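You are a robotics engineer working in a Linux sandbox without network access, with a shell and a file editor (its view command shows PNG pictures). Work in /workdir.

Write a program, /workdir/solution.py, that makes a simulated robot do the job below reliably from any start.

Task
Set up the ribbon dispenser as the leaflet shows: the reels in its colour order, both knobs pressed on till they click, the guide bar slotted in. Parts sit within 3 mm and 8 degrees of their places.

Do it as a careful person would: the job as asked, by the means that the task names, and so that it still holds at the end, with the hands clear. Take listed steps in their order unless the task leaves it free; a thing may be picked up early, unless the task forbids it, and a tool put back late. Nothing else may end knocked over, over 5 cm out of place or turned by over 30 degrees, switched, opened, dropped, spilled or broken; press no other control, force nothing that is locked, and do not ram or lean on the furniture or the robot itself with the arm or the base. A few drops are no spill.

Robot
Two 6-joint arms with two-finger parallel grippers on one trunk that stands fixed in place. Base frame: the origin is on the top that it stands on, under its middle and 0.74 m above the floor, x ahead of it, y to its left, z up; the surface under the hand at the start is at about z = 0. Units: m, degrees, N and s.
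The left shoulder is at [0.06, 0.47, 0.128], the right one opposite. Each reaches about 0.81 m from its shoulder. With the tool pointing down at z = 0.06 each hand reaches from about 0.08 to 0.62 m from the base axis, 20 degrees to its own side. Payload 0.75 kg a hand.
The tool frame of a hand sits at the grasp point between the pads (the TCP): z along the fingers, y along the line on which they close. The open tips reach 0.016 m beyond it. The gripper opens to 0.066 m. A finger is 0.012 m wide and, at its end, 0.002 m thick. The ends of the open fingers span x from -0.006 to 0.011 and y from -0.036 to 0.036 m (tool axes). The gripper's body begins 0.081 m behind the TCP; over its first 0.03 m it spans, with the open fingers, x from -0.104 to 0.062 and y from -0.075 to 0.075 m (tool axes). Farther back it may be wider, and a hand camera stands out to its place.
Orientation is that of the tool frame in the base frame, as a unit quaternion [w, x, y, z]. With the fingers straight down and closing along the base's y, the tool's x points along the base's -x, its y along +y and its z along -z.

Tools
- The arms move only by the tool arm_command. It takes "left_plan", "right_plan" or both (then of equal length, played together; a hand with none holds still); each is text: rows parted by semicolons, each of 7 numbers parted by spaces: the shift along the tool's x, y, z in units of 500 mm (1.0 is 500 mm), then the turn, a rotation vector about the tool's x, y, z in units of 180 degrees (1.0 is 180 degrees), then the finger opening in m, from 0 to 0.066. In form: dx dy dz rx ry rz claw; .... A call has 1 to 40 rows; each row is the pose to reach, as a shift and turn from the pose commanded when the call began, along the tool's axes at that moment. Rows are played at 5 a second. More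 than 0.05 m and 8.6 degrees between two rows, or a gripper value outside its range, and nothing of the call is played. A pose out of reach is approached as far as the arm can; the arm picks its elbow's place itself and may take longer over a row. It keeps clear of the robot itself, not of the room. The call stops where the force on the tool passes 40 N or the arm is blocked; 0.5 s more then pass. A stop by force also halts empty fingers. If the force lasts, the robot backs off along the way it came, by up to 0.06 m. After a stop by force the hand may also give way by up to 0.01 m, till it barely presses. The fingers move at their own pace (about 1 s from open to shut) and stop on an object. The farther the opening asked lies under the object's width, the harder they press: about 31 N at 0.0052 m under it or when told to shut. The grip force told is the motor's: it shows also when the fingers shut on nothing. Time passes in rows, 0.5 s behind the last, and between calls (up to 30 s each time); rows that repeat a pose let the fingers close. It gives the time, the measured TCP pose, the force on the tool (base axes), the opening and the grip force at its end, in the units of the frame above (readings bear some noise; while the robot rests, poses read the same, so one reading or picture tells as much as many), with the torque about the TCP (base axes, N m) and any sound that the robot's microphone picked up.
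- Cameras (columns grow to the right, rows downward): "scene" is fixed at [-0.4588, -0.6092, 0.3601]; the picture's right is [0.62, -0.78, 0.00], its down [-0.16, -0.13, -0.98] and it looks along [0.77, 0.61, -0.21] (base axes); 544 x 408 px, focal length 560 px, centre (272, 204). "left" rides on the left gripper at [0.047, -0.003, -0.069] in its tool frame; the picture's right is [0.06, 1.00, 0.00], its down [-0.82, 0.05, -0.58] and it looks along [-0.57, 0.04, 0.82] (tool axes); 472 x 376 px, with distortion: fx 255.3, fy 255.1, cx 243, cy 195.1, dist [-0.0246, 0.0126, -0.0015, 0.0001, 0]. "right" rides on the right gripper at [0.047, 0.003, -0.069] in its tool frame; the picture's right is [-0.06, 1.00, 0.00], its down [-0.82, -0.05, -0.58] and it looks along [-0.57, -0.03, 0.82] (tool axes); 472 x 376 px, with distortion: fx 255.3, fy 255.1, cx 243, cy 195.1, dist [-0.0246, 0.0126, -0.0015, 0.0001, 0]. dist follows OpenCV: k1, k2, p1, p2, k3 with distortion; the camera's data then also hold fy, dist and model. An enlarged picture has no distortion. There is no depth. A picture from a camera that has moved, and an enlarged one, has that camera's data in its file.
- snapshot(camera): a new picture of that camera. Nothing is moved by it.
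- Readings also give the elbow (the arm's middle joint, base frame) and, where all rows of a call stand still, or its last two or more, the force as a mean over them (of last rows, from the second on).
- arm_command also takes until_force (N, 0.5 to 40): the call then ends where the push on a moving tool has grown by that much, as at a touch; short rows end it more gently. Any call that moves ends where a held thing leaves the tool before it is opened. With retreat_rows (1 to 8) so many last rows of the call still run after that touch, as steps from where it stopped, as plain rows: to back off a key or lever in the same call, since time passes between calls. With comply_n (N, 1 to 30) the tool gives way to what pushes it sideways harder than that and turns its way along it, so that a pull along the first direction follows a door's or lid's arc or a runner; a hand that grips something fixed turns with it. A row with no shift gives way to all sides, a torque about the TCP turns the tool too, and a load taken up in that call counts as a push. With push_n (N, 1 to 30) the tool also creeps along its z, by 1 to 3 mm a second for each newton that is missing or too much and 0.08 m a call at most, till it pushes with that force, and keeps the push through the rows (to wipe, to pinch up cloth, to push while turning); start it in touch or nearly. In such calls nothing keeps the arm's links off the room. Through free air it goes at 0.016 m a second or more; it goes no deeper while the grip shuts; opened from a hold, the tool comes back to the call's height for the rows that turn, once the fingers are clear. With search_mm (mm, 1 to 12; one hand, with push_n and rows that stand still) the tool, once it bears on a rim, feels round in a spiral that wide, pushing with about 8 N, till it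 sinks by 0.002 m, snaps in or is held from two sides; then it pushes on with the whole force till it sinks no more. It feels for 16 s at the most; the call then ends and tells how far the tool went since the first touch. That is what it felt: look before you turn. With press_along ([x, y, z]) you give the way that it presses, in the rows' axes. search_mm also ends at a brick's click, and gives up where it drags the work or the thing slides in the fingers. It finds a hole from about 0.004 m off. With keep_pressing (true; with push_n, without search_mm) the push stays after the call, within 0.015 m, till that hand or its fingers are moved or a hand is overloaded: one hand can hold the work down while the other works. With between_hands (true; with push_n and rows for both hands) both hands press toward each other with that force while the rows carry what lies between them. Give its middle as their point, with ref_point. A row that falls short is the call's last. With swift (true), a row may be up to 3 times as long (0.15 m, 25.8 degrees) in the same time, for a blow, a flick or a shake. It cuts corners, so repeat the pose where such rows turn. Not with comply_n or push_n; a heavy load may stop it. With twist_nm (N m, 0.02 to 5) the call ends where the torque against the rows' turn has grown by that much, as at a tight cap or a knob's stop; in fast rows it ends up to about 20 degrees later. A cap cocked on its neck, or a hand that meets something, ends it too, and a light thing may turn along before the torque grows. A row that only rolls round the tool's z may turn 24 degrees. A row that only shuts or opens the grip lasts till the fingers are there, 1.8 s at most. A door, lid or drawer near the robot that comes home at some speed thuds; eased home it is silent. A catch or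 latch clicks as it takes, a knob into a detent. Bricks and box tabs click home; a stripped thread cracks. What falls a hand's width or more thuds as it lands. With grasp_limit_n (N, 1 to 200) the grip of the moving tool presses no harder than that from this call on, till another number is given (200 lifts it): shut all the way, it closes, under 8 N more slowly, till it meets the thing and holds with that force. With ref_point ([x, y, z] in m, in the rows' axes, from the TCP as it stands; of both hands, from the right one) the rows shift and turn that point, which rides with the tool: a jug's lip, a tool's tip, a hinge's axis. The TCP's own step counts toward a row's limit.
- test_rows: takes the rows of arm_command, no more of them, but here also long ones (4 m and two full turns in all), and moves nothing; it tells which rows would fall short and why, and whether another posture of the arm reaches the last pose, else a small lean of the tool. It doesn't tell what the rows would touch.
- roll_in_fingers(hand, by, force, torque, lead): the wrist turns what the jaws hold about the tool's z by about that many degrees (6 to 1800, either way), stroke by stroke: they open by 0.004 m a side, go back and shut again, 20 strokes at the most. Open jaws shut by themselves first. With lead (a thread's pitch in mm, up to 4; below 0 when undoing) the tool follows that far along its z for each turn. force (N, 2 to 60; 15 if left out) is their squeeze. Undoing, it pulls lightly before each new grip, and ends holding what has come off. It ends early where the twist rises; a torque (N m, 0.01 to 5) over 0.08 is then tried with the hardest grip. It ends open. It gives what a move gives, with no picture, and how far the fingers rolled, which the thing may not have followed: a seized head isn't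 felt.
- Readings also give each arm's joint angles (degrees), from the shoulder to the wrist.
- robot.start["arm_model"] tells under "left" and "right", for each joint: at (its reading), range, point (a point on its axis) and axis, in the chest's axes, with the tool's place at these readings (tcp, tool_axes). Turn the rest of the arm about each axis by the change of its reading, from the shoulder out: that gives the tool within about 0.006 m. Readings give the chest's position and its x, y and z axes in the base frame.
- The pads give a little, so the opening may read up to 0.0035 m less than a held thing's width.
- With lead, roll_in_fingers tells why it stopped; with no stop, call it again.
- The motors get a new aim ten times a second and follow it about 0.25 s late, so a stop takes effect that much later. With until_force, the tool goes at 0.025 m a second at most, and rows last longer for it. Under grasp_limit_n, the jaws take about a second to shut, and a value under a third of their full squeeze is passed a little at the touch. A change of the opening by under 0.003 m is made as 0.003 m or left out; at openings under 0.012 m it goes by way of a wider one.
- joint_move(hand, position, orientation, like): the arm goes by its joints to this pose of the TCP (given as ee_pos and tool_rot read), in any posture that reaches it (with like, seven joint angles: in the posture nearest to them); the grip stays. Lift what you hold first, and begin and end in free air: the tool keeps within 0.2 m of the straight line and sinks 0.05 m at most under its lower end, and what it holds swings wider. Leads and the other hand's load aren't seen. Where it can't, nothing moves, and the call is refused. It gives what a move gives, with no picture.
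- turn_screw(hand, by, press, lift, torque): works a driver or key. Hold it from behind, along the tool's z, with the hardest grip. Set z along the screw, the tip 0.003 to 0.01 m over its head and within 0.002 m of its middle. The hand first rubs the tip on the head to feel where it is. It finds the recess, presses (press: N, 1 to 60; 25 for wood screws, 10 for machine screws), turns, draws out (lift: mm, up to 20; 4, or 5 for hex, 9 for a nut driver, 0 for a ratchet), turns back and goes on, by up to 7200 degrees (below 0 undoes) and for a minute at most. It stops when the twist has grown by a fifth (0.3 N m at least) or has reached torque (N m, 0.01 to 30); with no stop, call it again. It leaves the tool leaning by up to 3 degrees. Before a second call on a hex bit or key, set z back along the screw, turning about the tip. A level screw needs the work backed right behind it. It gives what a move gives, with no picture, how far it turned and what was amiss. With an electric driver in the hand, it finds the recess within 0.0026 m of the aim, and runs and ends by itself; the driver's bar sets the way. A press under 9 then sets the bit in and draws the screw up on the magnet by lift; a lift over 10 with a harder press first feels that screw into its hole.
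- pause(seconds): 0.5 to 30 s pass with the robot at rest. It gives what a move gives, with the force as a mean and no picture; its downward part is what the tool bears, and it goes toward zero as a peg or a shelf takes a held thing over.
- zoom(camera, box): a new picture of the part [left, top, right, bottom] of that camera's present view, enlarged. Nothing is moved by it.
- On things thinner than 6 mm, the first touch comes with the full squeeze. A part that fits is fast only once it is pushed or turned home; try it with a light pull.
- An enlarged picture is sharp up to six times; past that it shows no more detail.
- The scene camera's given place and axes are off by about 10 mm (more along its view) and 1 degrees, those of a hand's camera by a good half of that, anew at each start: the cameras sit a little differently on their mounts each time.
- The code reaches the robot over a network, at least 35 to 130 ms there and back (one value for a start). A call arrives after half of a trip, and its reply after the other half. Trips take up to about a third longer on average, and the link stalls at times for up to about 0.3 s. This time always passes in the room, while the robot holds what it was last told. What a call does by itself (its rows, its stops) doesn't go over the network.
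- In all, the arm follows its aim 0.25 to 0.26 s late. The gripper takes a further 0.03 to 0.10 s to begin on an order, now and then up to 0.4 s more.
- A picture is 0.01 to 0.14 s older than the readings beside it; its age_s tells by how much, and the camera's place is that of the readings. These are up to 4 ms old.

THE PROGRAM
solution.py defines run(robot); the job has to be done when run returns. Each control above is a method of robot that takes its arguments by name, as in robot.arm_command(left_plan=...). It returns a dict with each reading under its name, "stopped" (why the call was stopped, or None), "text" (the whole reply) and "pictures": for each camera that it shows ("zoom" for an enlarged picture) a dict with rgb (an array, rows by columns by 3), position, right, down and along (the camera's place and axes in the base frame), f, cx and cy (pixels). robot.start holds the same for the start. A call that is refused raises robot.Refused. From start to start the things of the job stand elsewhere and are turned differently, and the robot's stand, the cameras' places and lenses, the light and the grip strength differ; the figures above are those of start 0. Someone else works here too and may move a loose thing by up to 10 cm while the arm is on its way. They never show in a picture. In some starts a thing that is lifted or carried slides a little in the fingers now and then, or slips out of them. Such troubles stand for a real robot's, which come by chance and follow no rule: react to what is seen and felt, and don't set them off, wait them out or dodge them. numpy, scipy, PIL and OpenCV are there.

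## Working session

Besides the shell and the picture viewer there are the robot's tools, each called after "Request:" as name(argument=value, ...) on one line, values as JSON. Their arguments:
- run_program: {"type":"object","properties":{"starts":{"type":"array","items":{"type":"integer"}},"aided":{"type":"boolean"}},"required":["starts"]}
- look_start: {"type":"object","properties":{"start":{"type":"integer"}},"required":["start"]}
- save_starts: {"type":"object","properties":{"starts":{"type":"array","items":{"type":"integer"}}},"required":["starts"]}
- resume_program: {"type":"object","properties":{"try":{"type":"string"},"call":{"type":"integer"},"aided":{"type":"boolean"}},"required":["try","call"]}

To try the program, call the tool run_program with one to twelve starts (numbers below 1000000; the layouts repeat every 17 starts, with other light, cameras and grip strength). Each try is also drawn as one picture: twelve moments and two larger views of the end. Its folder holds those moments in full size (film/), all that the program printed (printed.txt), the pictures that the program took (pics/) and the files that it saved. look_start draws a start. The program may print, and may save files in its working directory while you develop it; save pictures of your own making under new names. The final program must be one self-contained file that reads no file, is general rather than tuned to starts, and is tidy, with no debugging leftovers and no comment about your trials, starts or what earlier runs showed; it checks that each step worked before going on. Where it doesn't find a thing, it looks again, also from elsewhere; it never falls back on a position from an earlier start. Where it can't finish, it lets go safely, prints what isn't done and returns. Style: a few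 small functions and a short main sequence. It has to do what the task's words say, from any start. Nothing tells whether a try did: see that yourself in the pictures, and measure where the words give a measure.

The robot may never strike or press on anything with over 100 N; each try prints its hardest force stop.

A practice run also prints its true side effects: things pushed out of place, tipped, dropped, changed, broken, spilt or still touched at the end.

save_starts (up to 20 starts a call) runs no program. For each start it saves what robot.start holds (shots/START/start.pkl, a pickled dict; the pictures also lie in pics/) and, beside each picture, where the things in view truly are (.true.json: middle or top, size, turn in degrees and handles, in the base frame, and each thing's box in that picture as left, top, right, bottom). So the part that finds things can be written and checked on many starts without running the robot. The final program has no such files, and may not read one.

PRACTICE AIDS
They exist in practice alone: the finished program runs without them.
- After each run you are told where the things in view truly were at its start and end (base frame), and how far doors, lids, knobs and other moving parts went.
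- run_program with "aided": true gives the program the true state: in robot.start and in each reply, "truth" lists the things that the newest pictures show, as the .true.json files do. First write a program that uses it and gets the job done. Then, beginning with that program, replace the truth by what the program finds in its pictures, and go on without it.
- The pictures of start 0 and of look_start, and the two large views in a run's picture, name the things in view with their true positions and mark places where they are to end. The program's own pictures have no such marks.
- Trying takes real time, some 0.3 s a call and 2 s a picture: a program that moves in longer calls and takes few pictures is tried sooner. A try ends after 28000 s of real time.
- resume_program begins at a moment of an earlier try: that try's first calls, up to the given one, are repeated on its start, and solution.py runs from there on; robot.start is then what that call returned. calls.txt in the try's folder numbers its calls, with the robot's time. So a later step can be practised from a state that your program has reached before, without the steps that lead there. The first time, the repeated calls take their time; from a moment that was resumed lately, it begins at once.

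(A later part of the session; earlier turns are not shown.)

```bash
cd /workdir && cat src/a_geom.py src/b_view.py src/c_shapes.py src/d_kin.py
```

```text
from contextlib import suppress
from itertools import product

import cv2
import numpy as np
from scipy.ndimage import gaussian_filter1d
from scipy.optimize import least_squares, linear_sum_assignment
from scipy.spatial import ConvexHull
from scipy.spatial.transform import Rotation

MM, DEG = 1e-3, np.pi / 180
X, Y, Z = np.eye(3)


class Trouble(Exception):
    """A step did not work out."""


# ---------------------------------------------------------------- geometry

def unit(v):
    return v / (np.linalg.norm(v, axis=-1, keepdims=True) + 1e-12)


def length(v):
    return np.linalg.norm(v, axis=-1)


def ramp(value, low, high):
    return np.clip((value - low) / (high - low), 0, 1)


def turn(rotvec):
    return cv2.Rodrigues(np.asarray(rotvec, float))[0]


def rotvec(R):
    return Rotation.from_matrix(R).as_rotvec()


def pose(place=(0, 0, 0), R=np.eye(3)):
    T = np.eye(4)
    T[:3, :3], T[:3, 3] = R, place
    return T


def inv(T):
    return pose(-T[:3, :3].T @ T[:3, 3], T[:3, :3].T)


def apply(T, points):
    return np.asarray(points) @ T[:3, :3].T + T[:3, 3]


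def nudged(T, step):
    """T shifted by step[:3] and turned about its own origin by step[3:], in the outer axes."""
    return pose(T[:3, 3] + step[:3], turn(step[3:]) @ T[:3, :3] if len(step) > 3 else T[:3, :3])


def gap(A, B):
    """The step that nudges A onto B."""
    return np.r_[B[:3, 3] - A[:3, 3], rotvec(B[:3, :3] @ A[:3, :3].T)]


class Solid:
    """A convex solid. A face's tone is 1 if it has the colour by which its thing is known, 0 if not.

    end_tone is that of the faces that look along x."""

    def __init__(self, points, tone=1.0, end_tone=None):
        hull = ConvexHull(points)
        self.points = hull.points[hull.vertices]
        self.planes = np.unique(hull.equations.round(7), axis=0)
        self.tones = np.where(np.abs(self.planes[:, 0]) > 0.9, tone if end_tone is None else end_tone, tone)
        face, corner = np.nonzero(hull.neighbors > np.arange(len(hull.neighbors))[:, None])
        normals = hull.equations[np.c_[face, hull.neighbors[face, corner]], :3]
        ends = hull.points[hull.simplices[face[:, None], (corner[:, None] + [1, 2]) % 3]]
        bend = (normals[:, 0] * normals[:, 1]).sum(1)
        real = bend < 0.9999
        self.ends, self.normals, self.sharp = ends[real], normals[real], bend[real] < 0.6

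    def edges(self, eye):
        facing = np.einsum('ijk,ik->ij', self.normals, eye - self.ends[:, 0]) > 0
        return self.ends[(facing[:, 0] != facing[:, 1]) | (self.sharp & facing[:, 0])]

    def hit(self, eye, rays):
        """How many ray lengths from the eye each ray enters the solid (inf if it misses), and the tone there."""
        slope = rays @ self.planes[:, :3].T + 1e-15
        t = -(self.planes @ np.r_[eye, 1]) / slope
        fronts, leave = np.where(slope < 0, t, 0), np.where(slope > 0, t, np.inf).min(1)
        enter = fronts.max(1)
        return np.where(enter < leave, enter, np.inf), self.tones[fronts.argmax(1)] * (enter < leave)

    def distance(self, points):
        return (points @ self.planes[:, :3].T + self.planes[:, 3]).max(-1)


def box(x, y, z, bevel=0.0, **tones):
    """A box from its spans in mm."""
    corners = np.array(list(product(x, y, z)), float)
    inward = np.sign(corners.mean(0) - corners) * bevel
    return Solid(np.vstack([corners + inward * (1 - axis) for axis in (X, Y, Z)]) * MM, **tones)


def lathe(profile, y=0.0, z=0.0, sides=40, **tones):
    """A round solid along x from (x, radius) pairs in mm."""
    angles = np.linspace(0, 2 * np.pi, sides, endpoint=False)
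    points = [(x, y + r * np.cos(a), z + r * np.sin(a)) for x, r in profile for a in angles]
    return Solid(np.array(points) * MM, **tones)


# ---------------------------------------------------------------- fitting shapes to pictures

OPPONENTS = np.array([[0.33, 1.5, 0], [0.33, -1.5, 1.2], [0.33, 0, -1.2]], np.float32)


def camera_of(picture):
    return pose(picture['position'], turn(rotvec(np.c_[picture['right'], picture['down'], picture['along']])))


class View:
    """A picture and its camera. masks are things that ride with the camera, things those that stand around."""

    def __init__(self, picture, camera, masks, things=(), gains=1.0):
        self.camera, self.masks, self.things, self.arm, self.read = camera, masks, things, None, None
        self.focal = np.array([picture['f'], picture.get('fy', picture['f'])])
        self.centre = np.array([picture['cx'], picture['cy']]) - 0.5
        self.dist = np.array(picture.get('dist', np.zeros(5)), float)
        self.rgb = cv2.GaussianBlur((picture['rgb'] * gains).astype(np.float32), (0, 0), 0.6)
        self.size, self.toned = np.array(self.rgb.shape[1::-1]), {}

    @property
    def eye(self):
        return self.camera[:3, 3]

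    def tone(self, tone):
        if tone not in self.toned:
            self.toned[tone] = tone(self.rgb).astype(np.float32)
        return self.toned[tone]

    def project(self, points):
        p = apply(inv(self.camera), points)
        x, y = (np.clip(p[..., i] / np.maximum(p[..., 2], 1e-4), -2, 2) for i in (0, 1))
        k1, k2, p1, p2, k3 = self.dist
        r2 = np.minimum(x * x + y * y, 2)
        k = 1 + r2 * (k1 + r2 * (k2 + r2 * k3)) + 2 * p1 * y + 2 * p2 * x
        return np.stack([x * k + p2 * r2, y * k + p1 * r2], -1) * self.focal + self.centre

    def shows(self, points, but=None):
        pixels = self.project(points)
        seen = ((pixels > 3) & (pixels < self.size - 4)).all(-1)
        for mask in self.masks:
            seen[seen] = ~mask.hides(0 * X, apply(inv(self.camera), points[seen]))
        for thing in self.things:
            if thing.tone and thing.pose is not None and thing is not but:
                seen[seen] = ~thing.hides(self.eye, points[seen])
        return seen


def sample(image, pixels):
    return cv2.remap(image, pixels.astype(np.float32), None, cv2.INTER_LINEAR, borderMode=cv2.BORDER_REPLICATE)


def outline(view, thing, T, count=500):
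    """Visible edge points of a thing at pose T, their normals in the picture and the step in tone there."""
    eye = apply(inv(T), view.eye)
    ends = np.vstack([solid.edges(eye) for solid in thing.solids])
    run = np.r_[0, np.cumsum(length(np.diff(unit(ends - eye), axis=1)[:, 0]))]
    at = np.interp(np.arange(0, run[-1], 1 / view.focal[0]), run, np.arange(len(run)))
    along = np.diff(ends, axis=1)[at.astype(int), 0]
    points = ends[at.astype(int), 0] + along * (at % 1)[:, None]
    keep = np.nonzero(view.shows(apply(T, points), thing))[0]
    keep = keep[::len(keep) // count + 1]
    points, along, rays = points[keep], unit(along[keep]), points[keep] - eye
    across = unit(np.cross(rays, along)) * 0.4 * MM
    depths, tones = np.stack([s.hit(eye, np.vstack([rays, rays + across, rays - across])) for s in thing.solids], 1)
    tones = np.take_along_axis(tones, depths.argmin(0)[None], 0).reshape(3, -1)
    keep = depths.min(0)[:len(rays)] > 1 - 0.3 * MM / length(rays)
    here, ahead, aside = (view.project(apply(T, points + d)) for d in (0, along * MM, across))
    normals = unit(ahead - here)[:, ::-1] * [1, -1]
    normals *= np.sign(((aside - here) * normals).sum(1, keepdims=True))
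    return apply(T, points[keep]), normals[keep], (tones[1] - tones[2])[keep]


def edge_strengths(view, tone, pixels, normals, steps, reach):
    """For each edge point and each half pixel along its normal: how well such an edge shows, and the contrast."""
    lines = pixels[:, None] + normals[:, None] * np.arange(-reach - 2, reach + 2.1, 0.5)[:, None]
    sideways = normals[:, None, ::-1] * [1, -1]
    colours, tones = (sum(sample(image, lines + k * sideways) for k in (-1.5, 0, 1.5)) / 3
                      for image in (view.rgb, view.tone(tone)))
    contrast = length(gaussian_filter1d(colours @ OPPONENTS, 1.2, axis=1, order=1))
    strength = contrast / (gaussian_filter1d(colours.mean(2), 8, axis=1) + 25) / 0.02
    agrees = ramp(gaussian_filter1d(tones, 2.5, axis=1, order=1) * steps[:, None], 0.003, 0.025)
    gate = np.where(np.abs(steps)[:, None] > 0.9, 0.2 + 0.8 * agrees, np.where(np.abs(steps)[:, None] > 0.1, 1, 0.5))
    return (gate * strength ** 2 / (1 + strength ** 2))[:, 4:-4], contrast[:, 4:-4]


def nearest_edges(offsets, strengths, contrast, within=2.5):
    """Offset and strength of the likeliest peak of contrast on each line."""
    before, here, after = contrast[:, :-2], contrast[:, 1:-1], contrast[:, 2:]
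    peaks = strengths[:, 1:-1] * (here >= before) * (here >= after)
    peaks *= ramp(here / (here.max(1, keepdims=True) + 1e-6), 0.15, 0.5)
    fine = offsets[1:-1] + np.clip(0.25 * (after - before) / np.maximum(2 * here - before - after, 1e-6), -0.25, 0.25)
    best = np.arange(len(peaks)), (peaks * np.exp(-0.5 * (fine / within) ** 2)).argmax(1)
    return fine[best], peaks[best]


def best_step(offsets, strengths, J, start):
    """Random search for the step, in units of the prior's spread, that lays most edge points on edges."""
    rng = np.random.default_rng(0)
    rows, blur = np.arange(len(J)), offsets[-1] / 4
    steps = np.vstack([np.zeros(J.shape[1]), start + rng.normal(size=(1500, J.shape[1]))])
    while blur > 0.6:
        table = cv2.dilate(strengths, np.ones((1, 2 * int(blur) + 1)))
        table = gaussian_filter1d(table, blur, axis=1, mode='constant')
        table[:, [0, -1]] = 0
        columns = np.clip(np.rint(2 * (steps @ J.T - offsets[0])), 0, len(offsets) - 1).astype(int)
        score = table[rows, columns].mean(1) - 0.002 * ((steps - start) ** 2).sum(1)
        best = steps[np.argsort(-score)[:30]]
        scatter = np.linalg.cholesky(np.linalg.inv(J.T @ J / len(J) * (2.5 / blur) ** 2 + 6 * np.eye(J.shape[1])))
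        steps = np.vstack([best, np.repeat(best, 15, 0) + rng.normal(size=(450, J.shape[1])) @ scatter.T])
        blur *= 0.75
    return steps[0]


def edge_table(views, thing, T, spread, limit):
    """Offsets searched, edge strengths and contrasts there, and the pixels that each edge point moves per nudge."""
    lines, rates = [], []
    for view in views:
        points, normals, steps = outline(view, thing, T, 200 + 400 // len(views))
        if len(points) > 15:
            pixels = view.project(points)
            moves = spread.T[:, None, :3] + np.cross(spread.T[:, None, 3:], points - T[:3, 3])
            rates.append(((view.project(points + 0.01 * moves) - pixels) * normals).sum(2).T / 0.01)
            lines.append((view, thing.tone, pixels, normals, steps))
    if not lines:
        return None
    J = np.vstack(rates)
    reach = int(np.clip(max(np.percentile(length(J), [50, 90]) * [2.5, 1.5]), 4, limit))
    return np.arange(-reach, reach + 0.1, 0.5), *np.hstack([edge_strengths(*line, reach) for line in lines]), J


def fit(views, thing, guess, spread):
    """Lay a thing's edges on those of the pictures. spread (6 x n) spans the likely nudges of the guess.

    Returns the share of the edges that the pictures bear out, and the pose."""
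    state, quality = np.zeros(spread.shape[1]), 0.0
    for limit in (40, 8, 4, 4, 4):
        table = edge_table(views, thing, nudged(guess, spread @ state), spread, limit)
        if table is None:
            return 0.0, guess
        offsets, strengths, contrast, J = table
        if limit > 4:
            some = slice(None, None, len(J) // 250 + 1)
            state += best_step(offsets, strengths[some], J[some], -state)
            continue
        miss, found = nearest_edges(offsets, strengths, contrast)
        step = np.zeros_like(state)
        for _ in range(6):
            weight = found / (1 + ((miss - J @ step) / 0.8) ** 2) ** 2
            step = np.linalg.solve(J.T * weight @ J + np.eye(len(state)), J.T @ (weight * miss) - state)
        state, quality = state + step, np.mean(found * (np.abs(miss - J @ step) < 1.2))
    return quality, nudged(guess, spread @ state)


def spread(shift, angle, frame=pose(), lever=0 * X):
    """Likely nudges from a shift in mm and an angle in degrees, each one number or one per axis of a frame.

    lever leads from the pivot to the thing."""
    nudges = np.kron(np.eye(2), frame[:3, :3]) * np.r_[np.ones(3) * shift * MM, np.ones(3) * angle * DEG]
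    nudges[:3, 3:] = np.cross(nudges[3:, 3:].T, lever).T
    return nudges


def best_of(scored):
    return max(scored, key=lambda pair: pair[0], default=(-np.inf, None))


# ---------------------------------------------------------------- the colours and shapes of things

def wood(rgb):
    return ramp((rgb[..., 0] - rgb[..., 2]) / (rgb[..., 0] + rgb[..., 2] + 20), -0.08, 0.35)


def bluish(rgb):
    return ramp(wood(rgb), 0.17, 0.12)


def black(rgb):
    return ramp(rgb.max(-1), 110, 45)


def hued(first, last, pale, full):
    """The tone of a colour with a hue between two angles and a saturation over pale, or better full."""
    def tone(rgb):
        hue, saturation, value = cv2.split(cv2.cvtColor(rgb, cv2.COLOR_RGB2HSV))
        beyond = np.abs((hue - (first + last) / 2 + 180) % 360 - 180) - (last - first) / 2
        return ramp(beyond, 2, -2) * ramp(saturation * value / (value + 12), pale, full)
    return tone


def brown(rgb):
    redness = np.log(rgb + 15) @ [1, -1.12, 0.12]
    return 0.8 * hued(10, 34, 0.25, 0.45)(rgb) * ramp(redness, 0.23, 0.33) + 0.2 * ramp(redness, -0.06, 0.06)


COLOURS = {'red': hued(-13, 10, 0.35, 0.6), 'yellow': hued(38.5, 70, 0.25, 0.55), 'green': hued(85, 175, 0.2, 0.45),
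           'blue': hued(205, 240, 0.3, 0.55), 'purple': hued(255, 291, 0.2, 0.45), 'pink': hued(296, 347, 0.15, 0.35)}

ROD_Y, ROD_Z, ROD_END, POST, REEL_PITCH, KNOB_X = 15.0, 84.5, 96.3, 10.5, 23.5, 94.5
SLOT_Y, SLOT_FLOOR, SLOT_TOP = -44.1, 32.2, 52.2
STAND = [box((-112, 112), (-58, 58), (3.2, 24), 0.7),
         box((-POST, POST), (ROD_Y - 18.7, ROD_Y + 18.7), (21, 102), 1.7),
         lathe([(-ROD_END, 5), (1 - ROD_END, 6), (ROD_END - 1, 6), (ROD_END, 5)], ROD_Y, ROD_Z, tone=0.5)]
STAND += [box((e * 100.7, e * 108), (SLOT_Y - 10, SLOT_Y + 10), (24, SLOT_TOP)) for e in (-1, 1)]
STAND += [box((e * 88.3, e * 107.9), (SLOT_Y + s * 4.4, SLOT_Y + s * 10), (24, SLOT_TOP))
          for e in (-1, 1) for s in (-1, 1)]
REEL = [lathe([(-9.5, 25), (9.5, 25)]), lathe([(-11.05, 7.5), (11.05, 7.5)], sides=20, tone=0.5)]
REEL += [lathe([(e * 9.5, 27), (e * 11, 27)], tone=0, end_tone=1) for e in (-1, 1)]
REEL_HULL = lathe([(-11, 27), (11, 27)], sides=24)
KNOB = [lathe([(-11.4, 9.3), (-10.2, 12.55), (-7.65, 14), (10.4, 14), (11.4, 13)]),
        lathe([(0, 7.3), (11.45, 7.3)], sides=20, tone=0.5)]
HOLE = [lathe([(11.3, 7.3), (11.4, 7.3)], tone=0.5)]
BAR = [box((-100, 100), (-3, 3), (-13, 13))]
BAR += [box((e * 99.9, e * 100), (-3, 3), (-13, 13)) for e in (-1, 1)] * 2  # repeated, so that the short ends count in a fit
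BAR += [box((n * REEL_PITCH - 9.35, n * REEL_PITCH + 9.35), (-3.02, 3.02), (1.7, 4.7), tone=0.5) for n in (-3, -2, -1, 1, 2, 3)]
BOARD = [box((-135, 135), (-110, 110), (0, 15))]
RAILS = [box((-105, 105), (s * 50, s * 92), (0, 19)) for s in (-1, 1)]
PAGE = pose(0.005 * Z, turn(Y * 30 * DEG))
LEAFLET = [Solid(apply(PAGE, box((0, 1), (-210, 210), (0, 300)).points))]
LEAFLET_HULL = Solid(np.vstack([LEAFLET[0].points, box((0, 193), (-210, 210), (0, 1)).points]))
TABLE = [box((-900, 900), (-900, 900), (-99, 0))]
WALLS = [box((-1500, 99), (0, 99), (0, 1500)), box((0, 99), (-1500, 99), (0, 1500))]
TRUNK = [box((-48, 48), (-48, 48), (-30, 110), 25), Solid(box((-30, 30), (-30, 30), (0, 900)).points @ [X, Y, Z - 0.2 * X])]
TRUNK += [box((-150, 165), (s * 365, s * 575), (-60, 110), 55) for s in (-1, 1)]


def fingers(opening, *levels, grown=0.0):
    """The two fingers between two levels, given in mm from their tips."""
    corners = [(x, y, 16 - t) for t in levels for x in (-2 - 0.334 * t - grown, 8.2 + 0.195 * t + grown)
               for y in (0.4 + 0.087 * t - grown, 1 + 0.463 * t + grown)]
    return [Solid((np.array(corners) * MM + Y * opening / 2) * [1, side, 1]) for side in (-1, 1)]


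FINGER_MASKS = {side: Solid(np.array([(x, side * y, 17.5) for x in (-3, 9.5) for y in (-0.8, 2.5)]
                                     + [(x, side * y, -60) for x in (-28, 34) for y in (5, 29)]) * MM)
                for side in (-1, 1)}
FINGER_BALLS = np.array([(3 - 0.04 * t + k * (4 + 0.14 * t), side * (0.7 + 0.26 * t), 16 - t, 1 + 0.185 * t)
                         for t in (1, 5, 11, 19, 30, 45, 68) for k in (-1, 0, 1) for side in (-1, 1)]) * MM
HAND_BALLS = np.array([(x, y, -96, 16) for x in (-14, 17) for y in range(-60, 61, 20)]
                      + [(x, y, z, 20) for x, z in ((-65, -119), (-90, -110)) for y in (-10, 10)]
                      + [(49, 0, -73, 16), (0, 0, -135, 38), (0, 0, -170, 38)]) * MM


class Thing:
    """Something on the table: its solids as seen, its hulls as kept clear of, its colour and its pose."""

    def __init__(self, name, solids, tone=None, hulls=None, T=None):
        self.name, self.solids, self.tone, self.hulls, self.pose = name, solids, tone, hulls or solids, T
        self.radius = max(length(hull.points).max() for hull in self.hulls)

    def hides(self, eye, points):
        eye, rays = apply(inv(self.pose), eye), (points - eye) @ self.pose[:3, :3]
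        hidden = length(np.cross(unit(rays), eye)) < self.radius
        hidden[hidden] = np.any([hull.hit(eye, rays[hidden])[0] < 1 for hull in self.hulls], 0)
        return hidden

    def clearance(self, balls):
        rough = length(balls[:, :3] - self.pose[:3, 3]) - self.radius - balls[:, 3]
        if rough.min() > 0.04:
            return rough.min()
        near = balls[rough <= 0.04]
        points = apply(inv(self.pose), near[:, :3])
        return min((hull.distance(points) - near[:, 3]).min() for hull in self.hulls)


class Part(Thing):
    """A thing to be fitted. holds are poses that it may have in the hand, turns those that leave it the same.

    It goes to its seat on the stand along way, by depth mm from the first touch, and may stop slack mm short."""

    def __init__(self, name, solids, tone, hull, spots, pitches, rolls, flips):
        super().__init__(name, solids, tone, [hull])
        half, self.width, self.rest = hull.points.max(0) * [1, 2, 1]
        self.balls = np.array([(x * max(half - self.rest, 0), 0, 0, self.rest + MM) for x in np.linspace(-1, 1, 9)])
        self.holds = [pose(np.array([3, 0, depth]) * MM, turn(Y * pitch * DEG))
                      @ pose(along * MM * X, turn(Z * yaw * DEG) @ turn(X * np.pi))
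                      for (depth, along), pitch, yaw in product(spots, pitches, (0, 180)[:3 - len(flips)])]
        self.turns = np.array([pose(R=turn(Z * flip * DEG) @ turn(X * roll * DEG)) for flip in flips for roll in rolls])
        self.round, self.flips, self.opening = len(rolls) > 1, len(flips), min(1.3 * self.width + 0.007, 0.065)
        self.freedom = np.array([1, 1, self.round, self.round, self.round, 1])
        self.seat, self.way, self.depth, self.slack = None, None, None, None


# ---------------------------------------------------------------- the arms' geometry

UPPER_ARM, FOREARM, HAND = np.array([0.05955, 0, 0.3]), 0.3, 0.1997
JOINT_AXES = (Z, Y, Y, X, Y, X)
LINKS = (0 * X, UPPER_ARM, FOREARM * X, 0 * X, 0 * X, HAND * X)
FLANGE = np.c_[-Z, Y, X]
LOWEST, HIGHEST = np.radians([[-165, -95, -58, -120, 18, -170], [165, 64, 80, 120, 122, 170]])


def chain(shoulder, q):
    """Tool pose, joint places and joint axes at the joint angles q."""
    R, place, places, axes = np.eye(3), shoulder, [], []
    for angle, axis, link in zip(q, JOINT_AXES, LINKS):
        places.append(place)
        axes.append(R @ axis)
        R = R @ turn(axis * angle)
        place = place + R @ link
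    return pose(place, R @ FLANGE), np.array(places), np.array(axes)


def joints_for(shoulder, T):
    """Joint angles, elbow up, that put the tool at T or stretch toward it."""
    x, y, z = T[:3, 3] - HAND * T[:3, 2] - shoulder
    upper, span = np.linalg.norm(UPPER_ARM), np.sqrt(x * x + y * y + z * z)
    bend = np.arccos(np.clip((span ** 2 - upper ** 2 - FOREARM ** 2) / (2 * upper * FOREARM), -1, 1))
    rise = np.arcsin(z / span) + np.arctan2(FOREARM * np.sin(bend), upper + FOREARM * np.cos(bend))
    waist, lean = np.arctan2(y, x), np.arctan2(UPPER_ARM[2], UPPER_ARM[0]) - rise
    W = (turn(Z * waist) @ turn(Y * (bend - rise))).T @ T[:3, :3] @ FLANGE.T
    return np.array([waist, lean, bend - rise - lean, np.arctan2(W[1, 0], -W[2, 0]),
                     np.arccos(np.clip(W[0, 0], -1, 1)), np.arctan2(W[0, 1], W[0, 2])])


def jacobian(q):
    T, places, axes = chain(np.zeros(3), q)
    return np.vstack([np.cross(axes, T[:3, 3] - places).T, axes.T])


def own_load(q):
    """Torque of the arm's weight on each joint, in N m."""
    T, places, axes = chain(np.zeros(3), q)
    lumps = ((1, 7.8, 0.69 * places[2]), (2, 7.2, 0.42 * places[2] + 0.58 * places[3]),
             (5, 8.0, places[3] + 0.085 * T[:3, 2]))
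    return sum((np.arange(6) <= last) * (np.cross(at - places, -weight * Z) * axes).sum(1) for last, weight, at in lumps)
```

```bash
cd /workdir && cat src/e_arm.py src/f_cell.py
```

```text
# ---------------------------------------------------------------- driving an arm

OPEN = 0.066
SAG = np.radians([0.5, 0.162, 0.16, 0.7, 0.5, 0])
FLEX = np.radians([0, -0.02, 0, -0.3, -0.3, 0])
FRICTION, FRICTION_BY_LOAD = np.radians([[0.32, 0.21, 0.25, 0.12, 0.1, 0.3], [0, 0.07, 0.07, 0, 0, 0]])


class Arm:
    """One soft arm. Its angles and poses are the true ones: the readings with the errors found for them."""

    def __init__(self, robot, side, things):
        self.robot, self.side, self.things = robot, side, things
        self.shoulder = np.add(robot.start['chest position'], robot.start['arm_model'][side]['point'][1])
        self.errors, self.leads, self.gains = np.zeros(6), np.zeros((3, 6)), np.ones(3)
        self.heading, self.push, self.claw, self.held, self.in_hand = np.zeros(6, int), 0 * X, OPEN, None, None
        self.note(robot.start)
        picture = robot.start['pictures'][side]
        mount = inv(chain(self.shoulder, self.read)[0]) @ camera_of(picture)
        roots = Thing('fingers', fingers(self.width, 29, 39, grown=0.2), T=inv(mount))
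        views, tips = [View(picture, mount, [roots])], Thing('fingers', fingers(self.width, 0, 38), black)
        _, T = best_of(fit(views, tips, pose(off), spread(5, 0.5)) for off in product((-0.005, 0.005), repeat=3))
        self.mount = inv(fit(views, tips, pose(T[:3, 3]), spread(1, 0.5))[1]) @ mount
        self.first_mount, self.aim, self.clicks = self.mount, self.read, 0

    def note(self, reply):
        R = Rotation.from_quat(np.roll(reply[self.side + '_tool_rot'], -1)).as_matrix()
        self.read = joints_for(self.shoulder, pose(reply[self.side + '_ee_pos'], R))
        self.width = reply[self.side + '_gripper_width']

    def true(self, read):
        return read + self.errors + FLEX * own_load(read)

    @property
    def q(self):
        return self.true(self.read)

    @property
    def tool(self):
        return chain(self.shoulder, self.q)[0]

    def take_over(self):
        """Give the arm a known aim, a little above where it is."""
        aim = np.clip(self.read + np.radians([0, -4, 0, 0, 2, 0]), LOWEST, HIGHEST)
        T = chain(self.shoulder, aim)[0]
        quaternion = np.roll(Rotation.from_matrix(T[:3, :3]).as_quat(), 1)
        self.note(self.robot.joint_move(hand=self.side, position=T[:3, 3].tolist(), orientation=quaternion.tolist()))
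        self.aim = aim

    def aims(self, path):
        """What to command so that the joints follow the path in spite of their sag and friction."""
        here, aims = self.q, []
        for q in path:
            load, moving = own_load(q) - self.push @ jacobian(q)[:3], np.abs(q - here) > 0.05 * DEG
            self.heading = np.where(moving, np.sign(q - here), self.heading if aims else 0).astype(int)
            here = np.where(moving, q, here)
            lead = self.heading * (FRICTION + FRICTION_BY_LOAD * np.abs(load)) + self.leads[self.heading, range(6)]
            aims.append(np.clip(q - self.errors - (SAG + FLEX) * load + lead, LOWEST - 2 * DEG, HIGHEST + 2 * DEG))
        return aims

    def plan(self, aims):
        start = inv(chain(self.shoulder, self.aim)[0])
        steps = [start @ chain(self.shoulder, aim)[0] for aim in aims]
        rows = [(*step[:3, 3] / 0.5, *rotvec(step[:3, :3]) / np.pi, self.claw) for step in steps]
        return '; '.join(' '.join(f'{number:.6f}' for number in row) for row in rows)

    def line(self, T, pace=0.012):
        """Joint angles along the straight way to the pose T."""
        start = self.tool
        step = gap(start, T)
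        count = int(max(length(step[:3]) / pace, length(step[3:]) / (4 * DEG))) + 1
        return [joints_for(self.shoulder, nudged(start, step * (i + 1) / count)) for i in range(count)]

    def reach(self, T, within=np.inf, pace=0.012):
        """Go straight to the pose T. Where that misses by more than so many mm, come again with a run-up."""
        path = self.line(T, pace)
        run_up = joints_for(self.shoulder, nudged(T, 0.008 * unit((self.tool - T)[:3, 3])))
        for _ in range(4):
            play({self: path})
            miss = length((self.tool - T)[:3, 3]) / MM
            if miss > within + 8:
                raise Trouble(f'something is in the way of the {self.side} hand')
            if within < np.inf:
                self.leads[self.heading, range(6)] += 0.4 * (path[-1] - self.q) * np.abs(self.heading)
                self.leads = np.clip(self.leads, -0.5 * DEG, 0.5 * DEG)
                log('    miss', ((self.tool - T)[:3, 3] / MM).round(1), self.heading)  # dev
            if miss < within:
                break
            path = [run_up, run_up, (run_up + path[-1]) / 2, path[-1]]

    def grip(self, opening):
        self.claw = opening
        command({self: [self.aim] * 2})

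    def look(self):
        picture = self.robot.snapshot(camera=self.side)['pictures'][self.side]
        if self.held:
            self.held.pose = self.tool @ self.in_hand
        masks = [Thing('finger', [mask], T=inv(self.mount) @ pose(side * self.width / 2 * Y))
                 for side, mask in FINGER_MASKS.items()]
        view = View(picture, self.tool @ self.mount, masks, self.things, self.gains)
        view.arm, view.read = self, self.read
        return view

    def zoom(self, view, point, radius):
        """The present view of what lies around a point, enlarged if that is small in it."""
        half = view.focal[0] * radius / length(point - view.eye)
        if half > 105:
            return view
        middle = np.clip(view.project(point), half, view.size - half)
        reply = self.robot.zoom(camera=self.side, box=np.r_[middle - half, middle + half].astype(int).tolist())
        return View(reply['pictures']['zoom'], view.camera, view.masks, self.things, self.gains)

    def balls(self, q, opening=None):
        """Balls (x, y, z, radius) that cover the hand and the forearm at the joint angles q."""
        T, places, _ = chain(self.shoulder, q)
        apart = np.outer(np.sign(FINGER_BALLS[:, 1]), [0, (opening or self.width) / 2, 0, 0])
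        hand = np.vstack([FINGER_BALLS + apart, HAND_BALLS])
        forearm = np.linspace([*places[2], 0.048], [*places[3], 0.042], 7)
        return np.vstack([np.c_[apply(T, hand[:, :3]), hand[:, 3]], forearm])


def rows_needed(a, b):
    """How many rows the way between two sets of joint angles takes at the least."""
    step = gap(chain(0 * X, a)[0], chain(0 * X, b)[0])
    return max(length(step[:3]) / 0.048, length(step[3:]) / (8.3 * DEG))


def play(paths):
    """Move each arm along its path of joint angles, all in step."""
    arms, count = list(paths), max(map(len, paths.values())) + 1
    rows = [np.array([arm.aim for arm in arms])]
    for row in np.stack([arm.aims(path + path[-1:] * (count - len(path))) for arm, path in paths.items()], 1):
        rows += list(np.linspace(rows[-1], row, int(max(map(rows_needed, rows[-1], row))) + 2)[1:])
    for first in range(1, len(rows), 20):
        command(dict(zip(arms, np.stack(rows[first:first + 20], 1))))


def command(batch):
    first = next(iter(batch))
    reply = first.robot.arm_command(**{arm.side + '_plan': arm.plan(aims) for arm, aims in batch.items()})
    first.clicks += str(reply.get('heard')).count('snap')
    for arm, aims in batch.items():
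        arm.note(reply)
        arm.aim = arm.read if reply['stopped'] else aims[-1]
    if reply['stopped']:
        raise Trouble(reply['stopped'])


# ---------------------------------------------------------------- getting about

DOWN = np.diag([-1.0, 1, -1])


class Cell:
    """The two arms and all that is known to stand around them."""

    def __init__(self, robot):
        self.walls, self.stand = Thing('walls', WALLS, T=pose((0.7, 0.58, 0))), Thing('stand', STAND, wood)
        self.leaflet = Thing('leaflet', LEAFLET, wood, [LEAFLET_HULL])
        self.table = Thing('table', TABLE, T=pose())
        self.unseen = Thing('unseen space', [box((420, 700), (-290, 390), (0, 270))], T=pose())
        pitches, rolls = range(-90, 90, 10), range(0, 360, 10)
        self.reels = [Part(name + ' reel', REEL, tone, REEL_HULL, [(2, 0), (9, 0)], pitches, rolls, (0, 180))
                      for name, tone in COLOURS.items()]
        self.knobs = [Part('knob', KNOB, brown, KNOB[0], [(10, 0)], pitches, rolls, [0]) for _ in range(2)]
        self.bar = Part('guide bar', BAR, brown, BAR[0], [(12.5, -70), (15, -35), (15, 0), (15, 35), (15, 70)],
                        range(-40, 50, 10), [0], (0, 180))
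        self.things = [self.table, Thing('trunk', TRUNK, T=pose()), self.walls, self.leaflet,
                       *self.parts, self.stand, self.unseen]
        self.arms = [Arm(robot, side, self.things) for side in ('left', 'right')]

    @property
    def parts(self):
        return [*self.reels, *self.knobs, self.bar]

    def other(self, arm):
        return self.arms[arm is self.arms[0]]

    def short_of_seat(self, part, distance):
        """The pose at which a part has so many mm still to go."""
        return self.stand.pose @ nudged(part.seat, -part.way * distance * MM)

    def seat_poses(self, part):
        """Where a part belongs, and where it is offered up before it goes there."""
        return [self.short_of_seat(part, distance) for distance in (0, part.depth + 10)]

    def off_seat(self, part, T=None):
        """How far a part is, or would be at T, from its seat at its worse end: mm still to go, and mm aside."""
        seen = inv(self.stand.pose) @ (part.pose if T is None else T)
        ends = part.balls[[0, -1], :3]
        miss = (apply(part.seat, ends) - apply(seen, ends * np.sign(seen[0, 0] * part.seat[0, 0]))) / MM
        return max(miss @ part.way, key=abs), length(np.cross(miss, part.way)).max()

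    def engaged(self, part):
        """Whether a part is on the rod or in the slots."""
        left, aside = (0, np.inf) if part.pose is None or part.seat is None else self.off_seat(part)
        return aside < 9 and -8 < left < part.depth - 4

    def seated(self, part, margin=1.0):
        return self.engaged(part) and all(np.abs(self.off_seat(part)) < np.add([part.slack, 2], margin))

    def shift_stand(self, T):
        """Note a new pose of the stand, and of all that it carries."""
        for part in self.parts:
            if self.engaged(part) and all(part is not arm.held for arm in self.arms):
                part.pose = T @ np.linalg.solve(self.stand.pose, part.pose)
        self.stand.pose = T

    def clearance(self, balls, but=()):
        return min(thing.clearance(balls) for thing in self.things if thing.pose is not None and thing not in but)

    def room_at(self, arm, T):
        """How far the hand stays from everything at the pose T; -inf if the arm cannot get there."""
        q, slack = ease(arm, T)
        return self.clearance(arm.balls(q)) if slack > 0 else -np.inf


def ease(arm, T):
    """The joint angles for a pose, and how many degrees the tightest joint has left (below 0: out of reach)."""
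    q = joints_for(arm.shoulder, T)
    return q, np.minimum(q - arm.errors - LOWEST, HIGHEST - q + arm.errors).min() / DEG


def apart(balls, others):
    return (length(balls[:, None, :3] - others[:, :3]) - balls[:, 3:] - others[:, 3]).min()


def paced(corners):
    """Joint angles a row apart along the corners, slowing at the end."""
    fine = np.vstack([np.linspace(a, b, int(np.abs(b - a).max() / (6 * DEG)) + 2) for a, b in zip(corners, corners[1:])])
    run = np.r_[0, np.cumsum([rows_needed(a, b) for a, b in zip(fine, fine[1:])])] / 0.85
    marks = np.r_[np.linspace(0, max(run[-1] - 0.3, 0), int(run[-1] + 0.7) + 1)[1:], run[-1]]
    return list(np.stack([np.interp(marks, run, angles) for angles in fine.T], 1))


def route(cell, arm, T):
    """A path to the pose T that keeps the arm and its load clear, raised and bent as needed; None if there is none."""
    def raised(q, height, inward=0.0):
        T = chain(arm.shoulder, q)[0]
        shift = max(height - T[2, 3], 0) * Z + inward * unit((arm.shoulder - T[:3, 3]) * [1, 1, 0])
        return np.clip(joints_for(arm.shoulder, nudged(T, shift)), LOWEST, HIGHEST)

    def room_at(q):
        balls = arm.balls(q)
        if arm.held:
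            load = apply(chain(arm.shoulder, q)[0] @ arm.in_hand, arm.held.balls[:, :3])
            balls = np.vstack([balls, np.c_[load, arm.held.balls[:, 3]]])
        return min(cell.clearance(balls, [arm.held]), apart(balls, others))

    start, goal, others = arm.q, joints_for(arm.shoulder, T), cell.other(arm).balls(cell.other(arm).q)
    first, last, tried = room_at(start), room_at(goal), []
    for inward, height in product((0, 0.12, -0.1), (0, 0.16, 0.22, 0.28, 0.34)):
        middle = raised((start + goal) / 2, height, inward)
        path = paced([start, raised(start, height), middle, raised(goal, height), goal])
        away = 0.004 * np.arange(len(path)) - 0.002
        wanted = np.minimum(0.02, np.minimum(first + away, last + away[::-1]))
        tried.append((min(room_at(q) - least for q, least in zip(path, wanted)), path))
        if tried[-1][0] >= 0:
            break
    spare, path = best_of(tried)
    return path if spare > -0.012 else None


def travel(cell, goals):
    paths = {arm: route(cell, arm, T) for arm, T in goals.items()}
    if not all(paths.values()):
        raise Trouble('there is no clear way for the arm')
    play(paths)
    for arm, path in paths.items():
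        if np.abs(arm.aim + SAG * own_load(arm.q) - arm.read).max() > 1.8 * DEG:
            log('RESYNC', arm.side, ((arm.aim + SAG * own_load(arm.q) - arm.read) / DEG).round(1))  # dev
            arm.take_over()
            play({arm: path[-1:]})


def mirrored(arm, x, y, z, yaw, pitch):
    """A pose given for the left hand, as it is for this arm."""
    side = np.sign(arm.shoulder[1])
    return pose((x, side * y, z), turn(Z * side * yaw * DEG) @ DOWN @ turn(Y * pitch * DEG))


def park(cell, *arms):
    goals = {arm: mirrored(arm, 0.28, 0.36, 0.32, -45, 0) for arm in arms}
    goals = {arm: T for arm, T in goals.items() if length(gap(arm.tool, T)[:3]) > 0.03}
    if goals:
        travel(cell, goals)


def visit(cell, arm, spots):
    """Take a hand to the first of these poses that it can get to. Returns whether there is one."""
    for T in spots:
        if cell.room_at(arm, T) > 0.018:
            park(cell, cell.other(arm))
            if route(cell, arm, T):
                travel(cell, {arm: T})
                return True
    return False


def sighted(arm, point, distance, R, sight):
    """The pose from which the camera looks down the z of R at a point, so many degrees off the fingers' line."""
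    tilted = R @ DOWN @ turn(Y * sight * DEG)
    return pose(point + distance * R[:, 2] - tilted @ arm.mount[:3, 3], tilted)


def viewpoint(arm, point, distance, yaw, lean, sway):
    """The pose from which the camera sees a point above the fingers. Angles are in degrees from the arm's plane."""
    x, y, _ = point - arm.shoulder
    R = turn(Z * np.arctan2(y, x)) @ turn(np.array([sway, -lean, 0]) * DEG) @ turn(Z * yaw * DEG)
    return sighted(arm, point, distance, R, 17)
```

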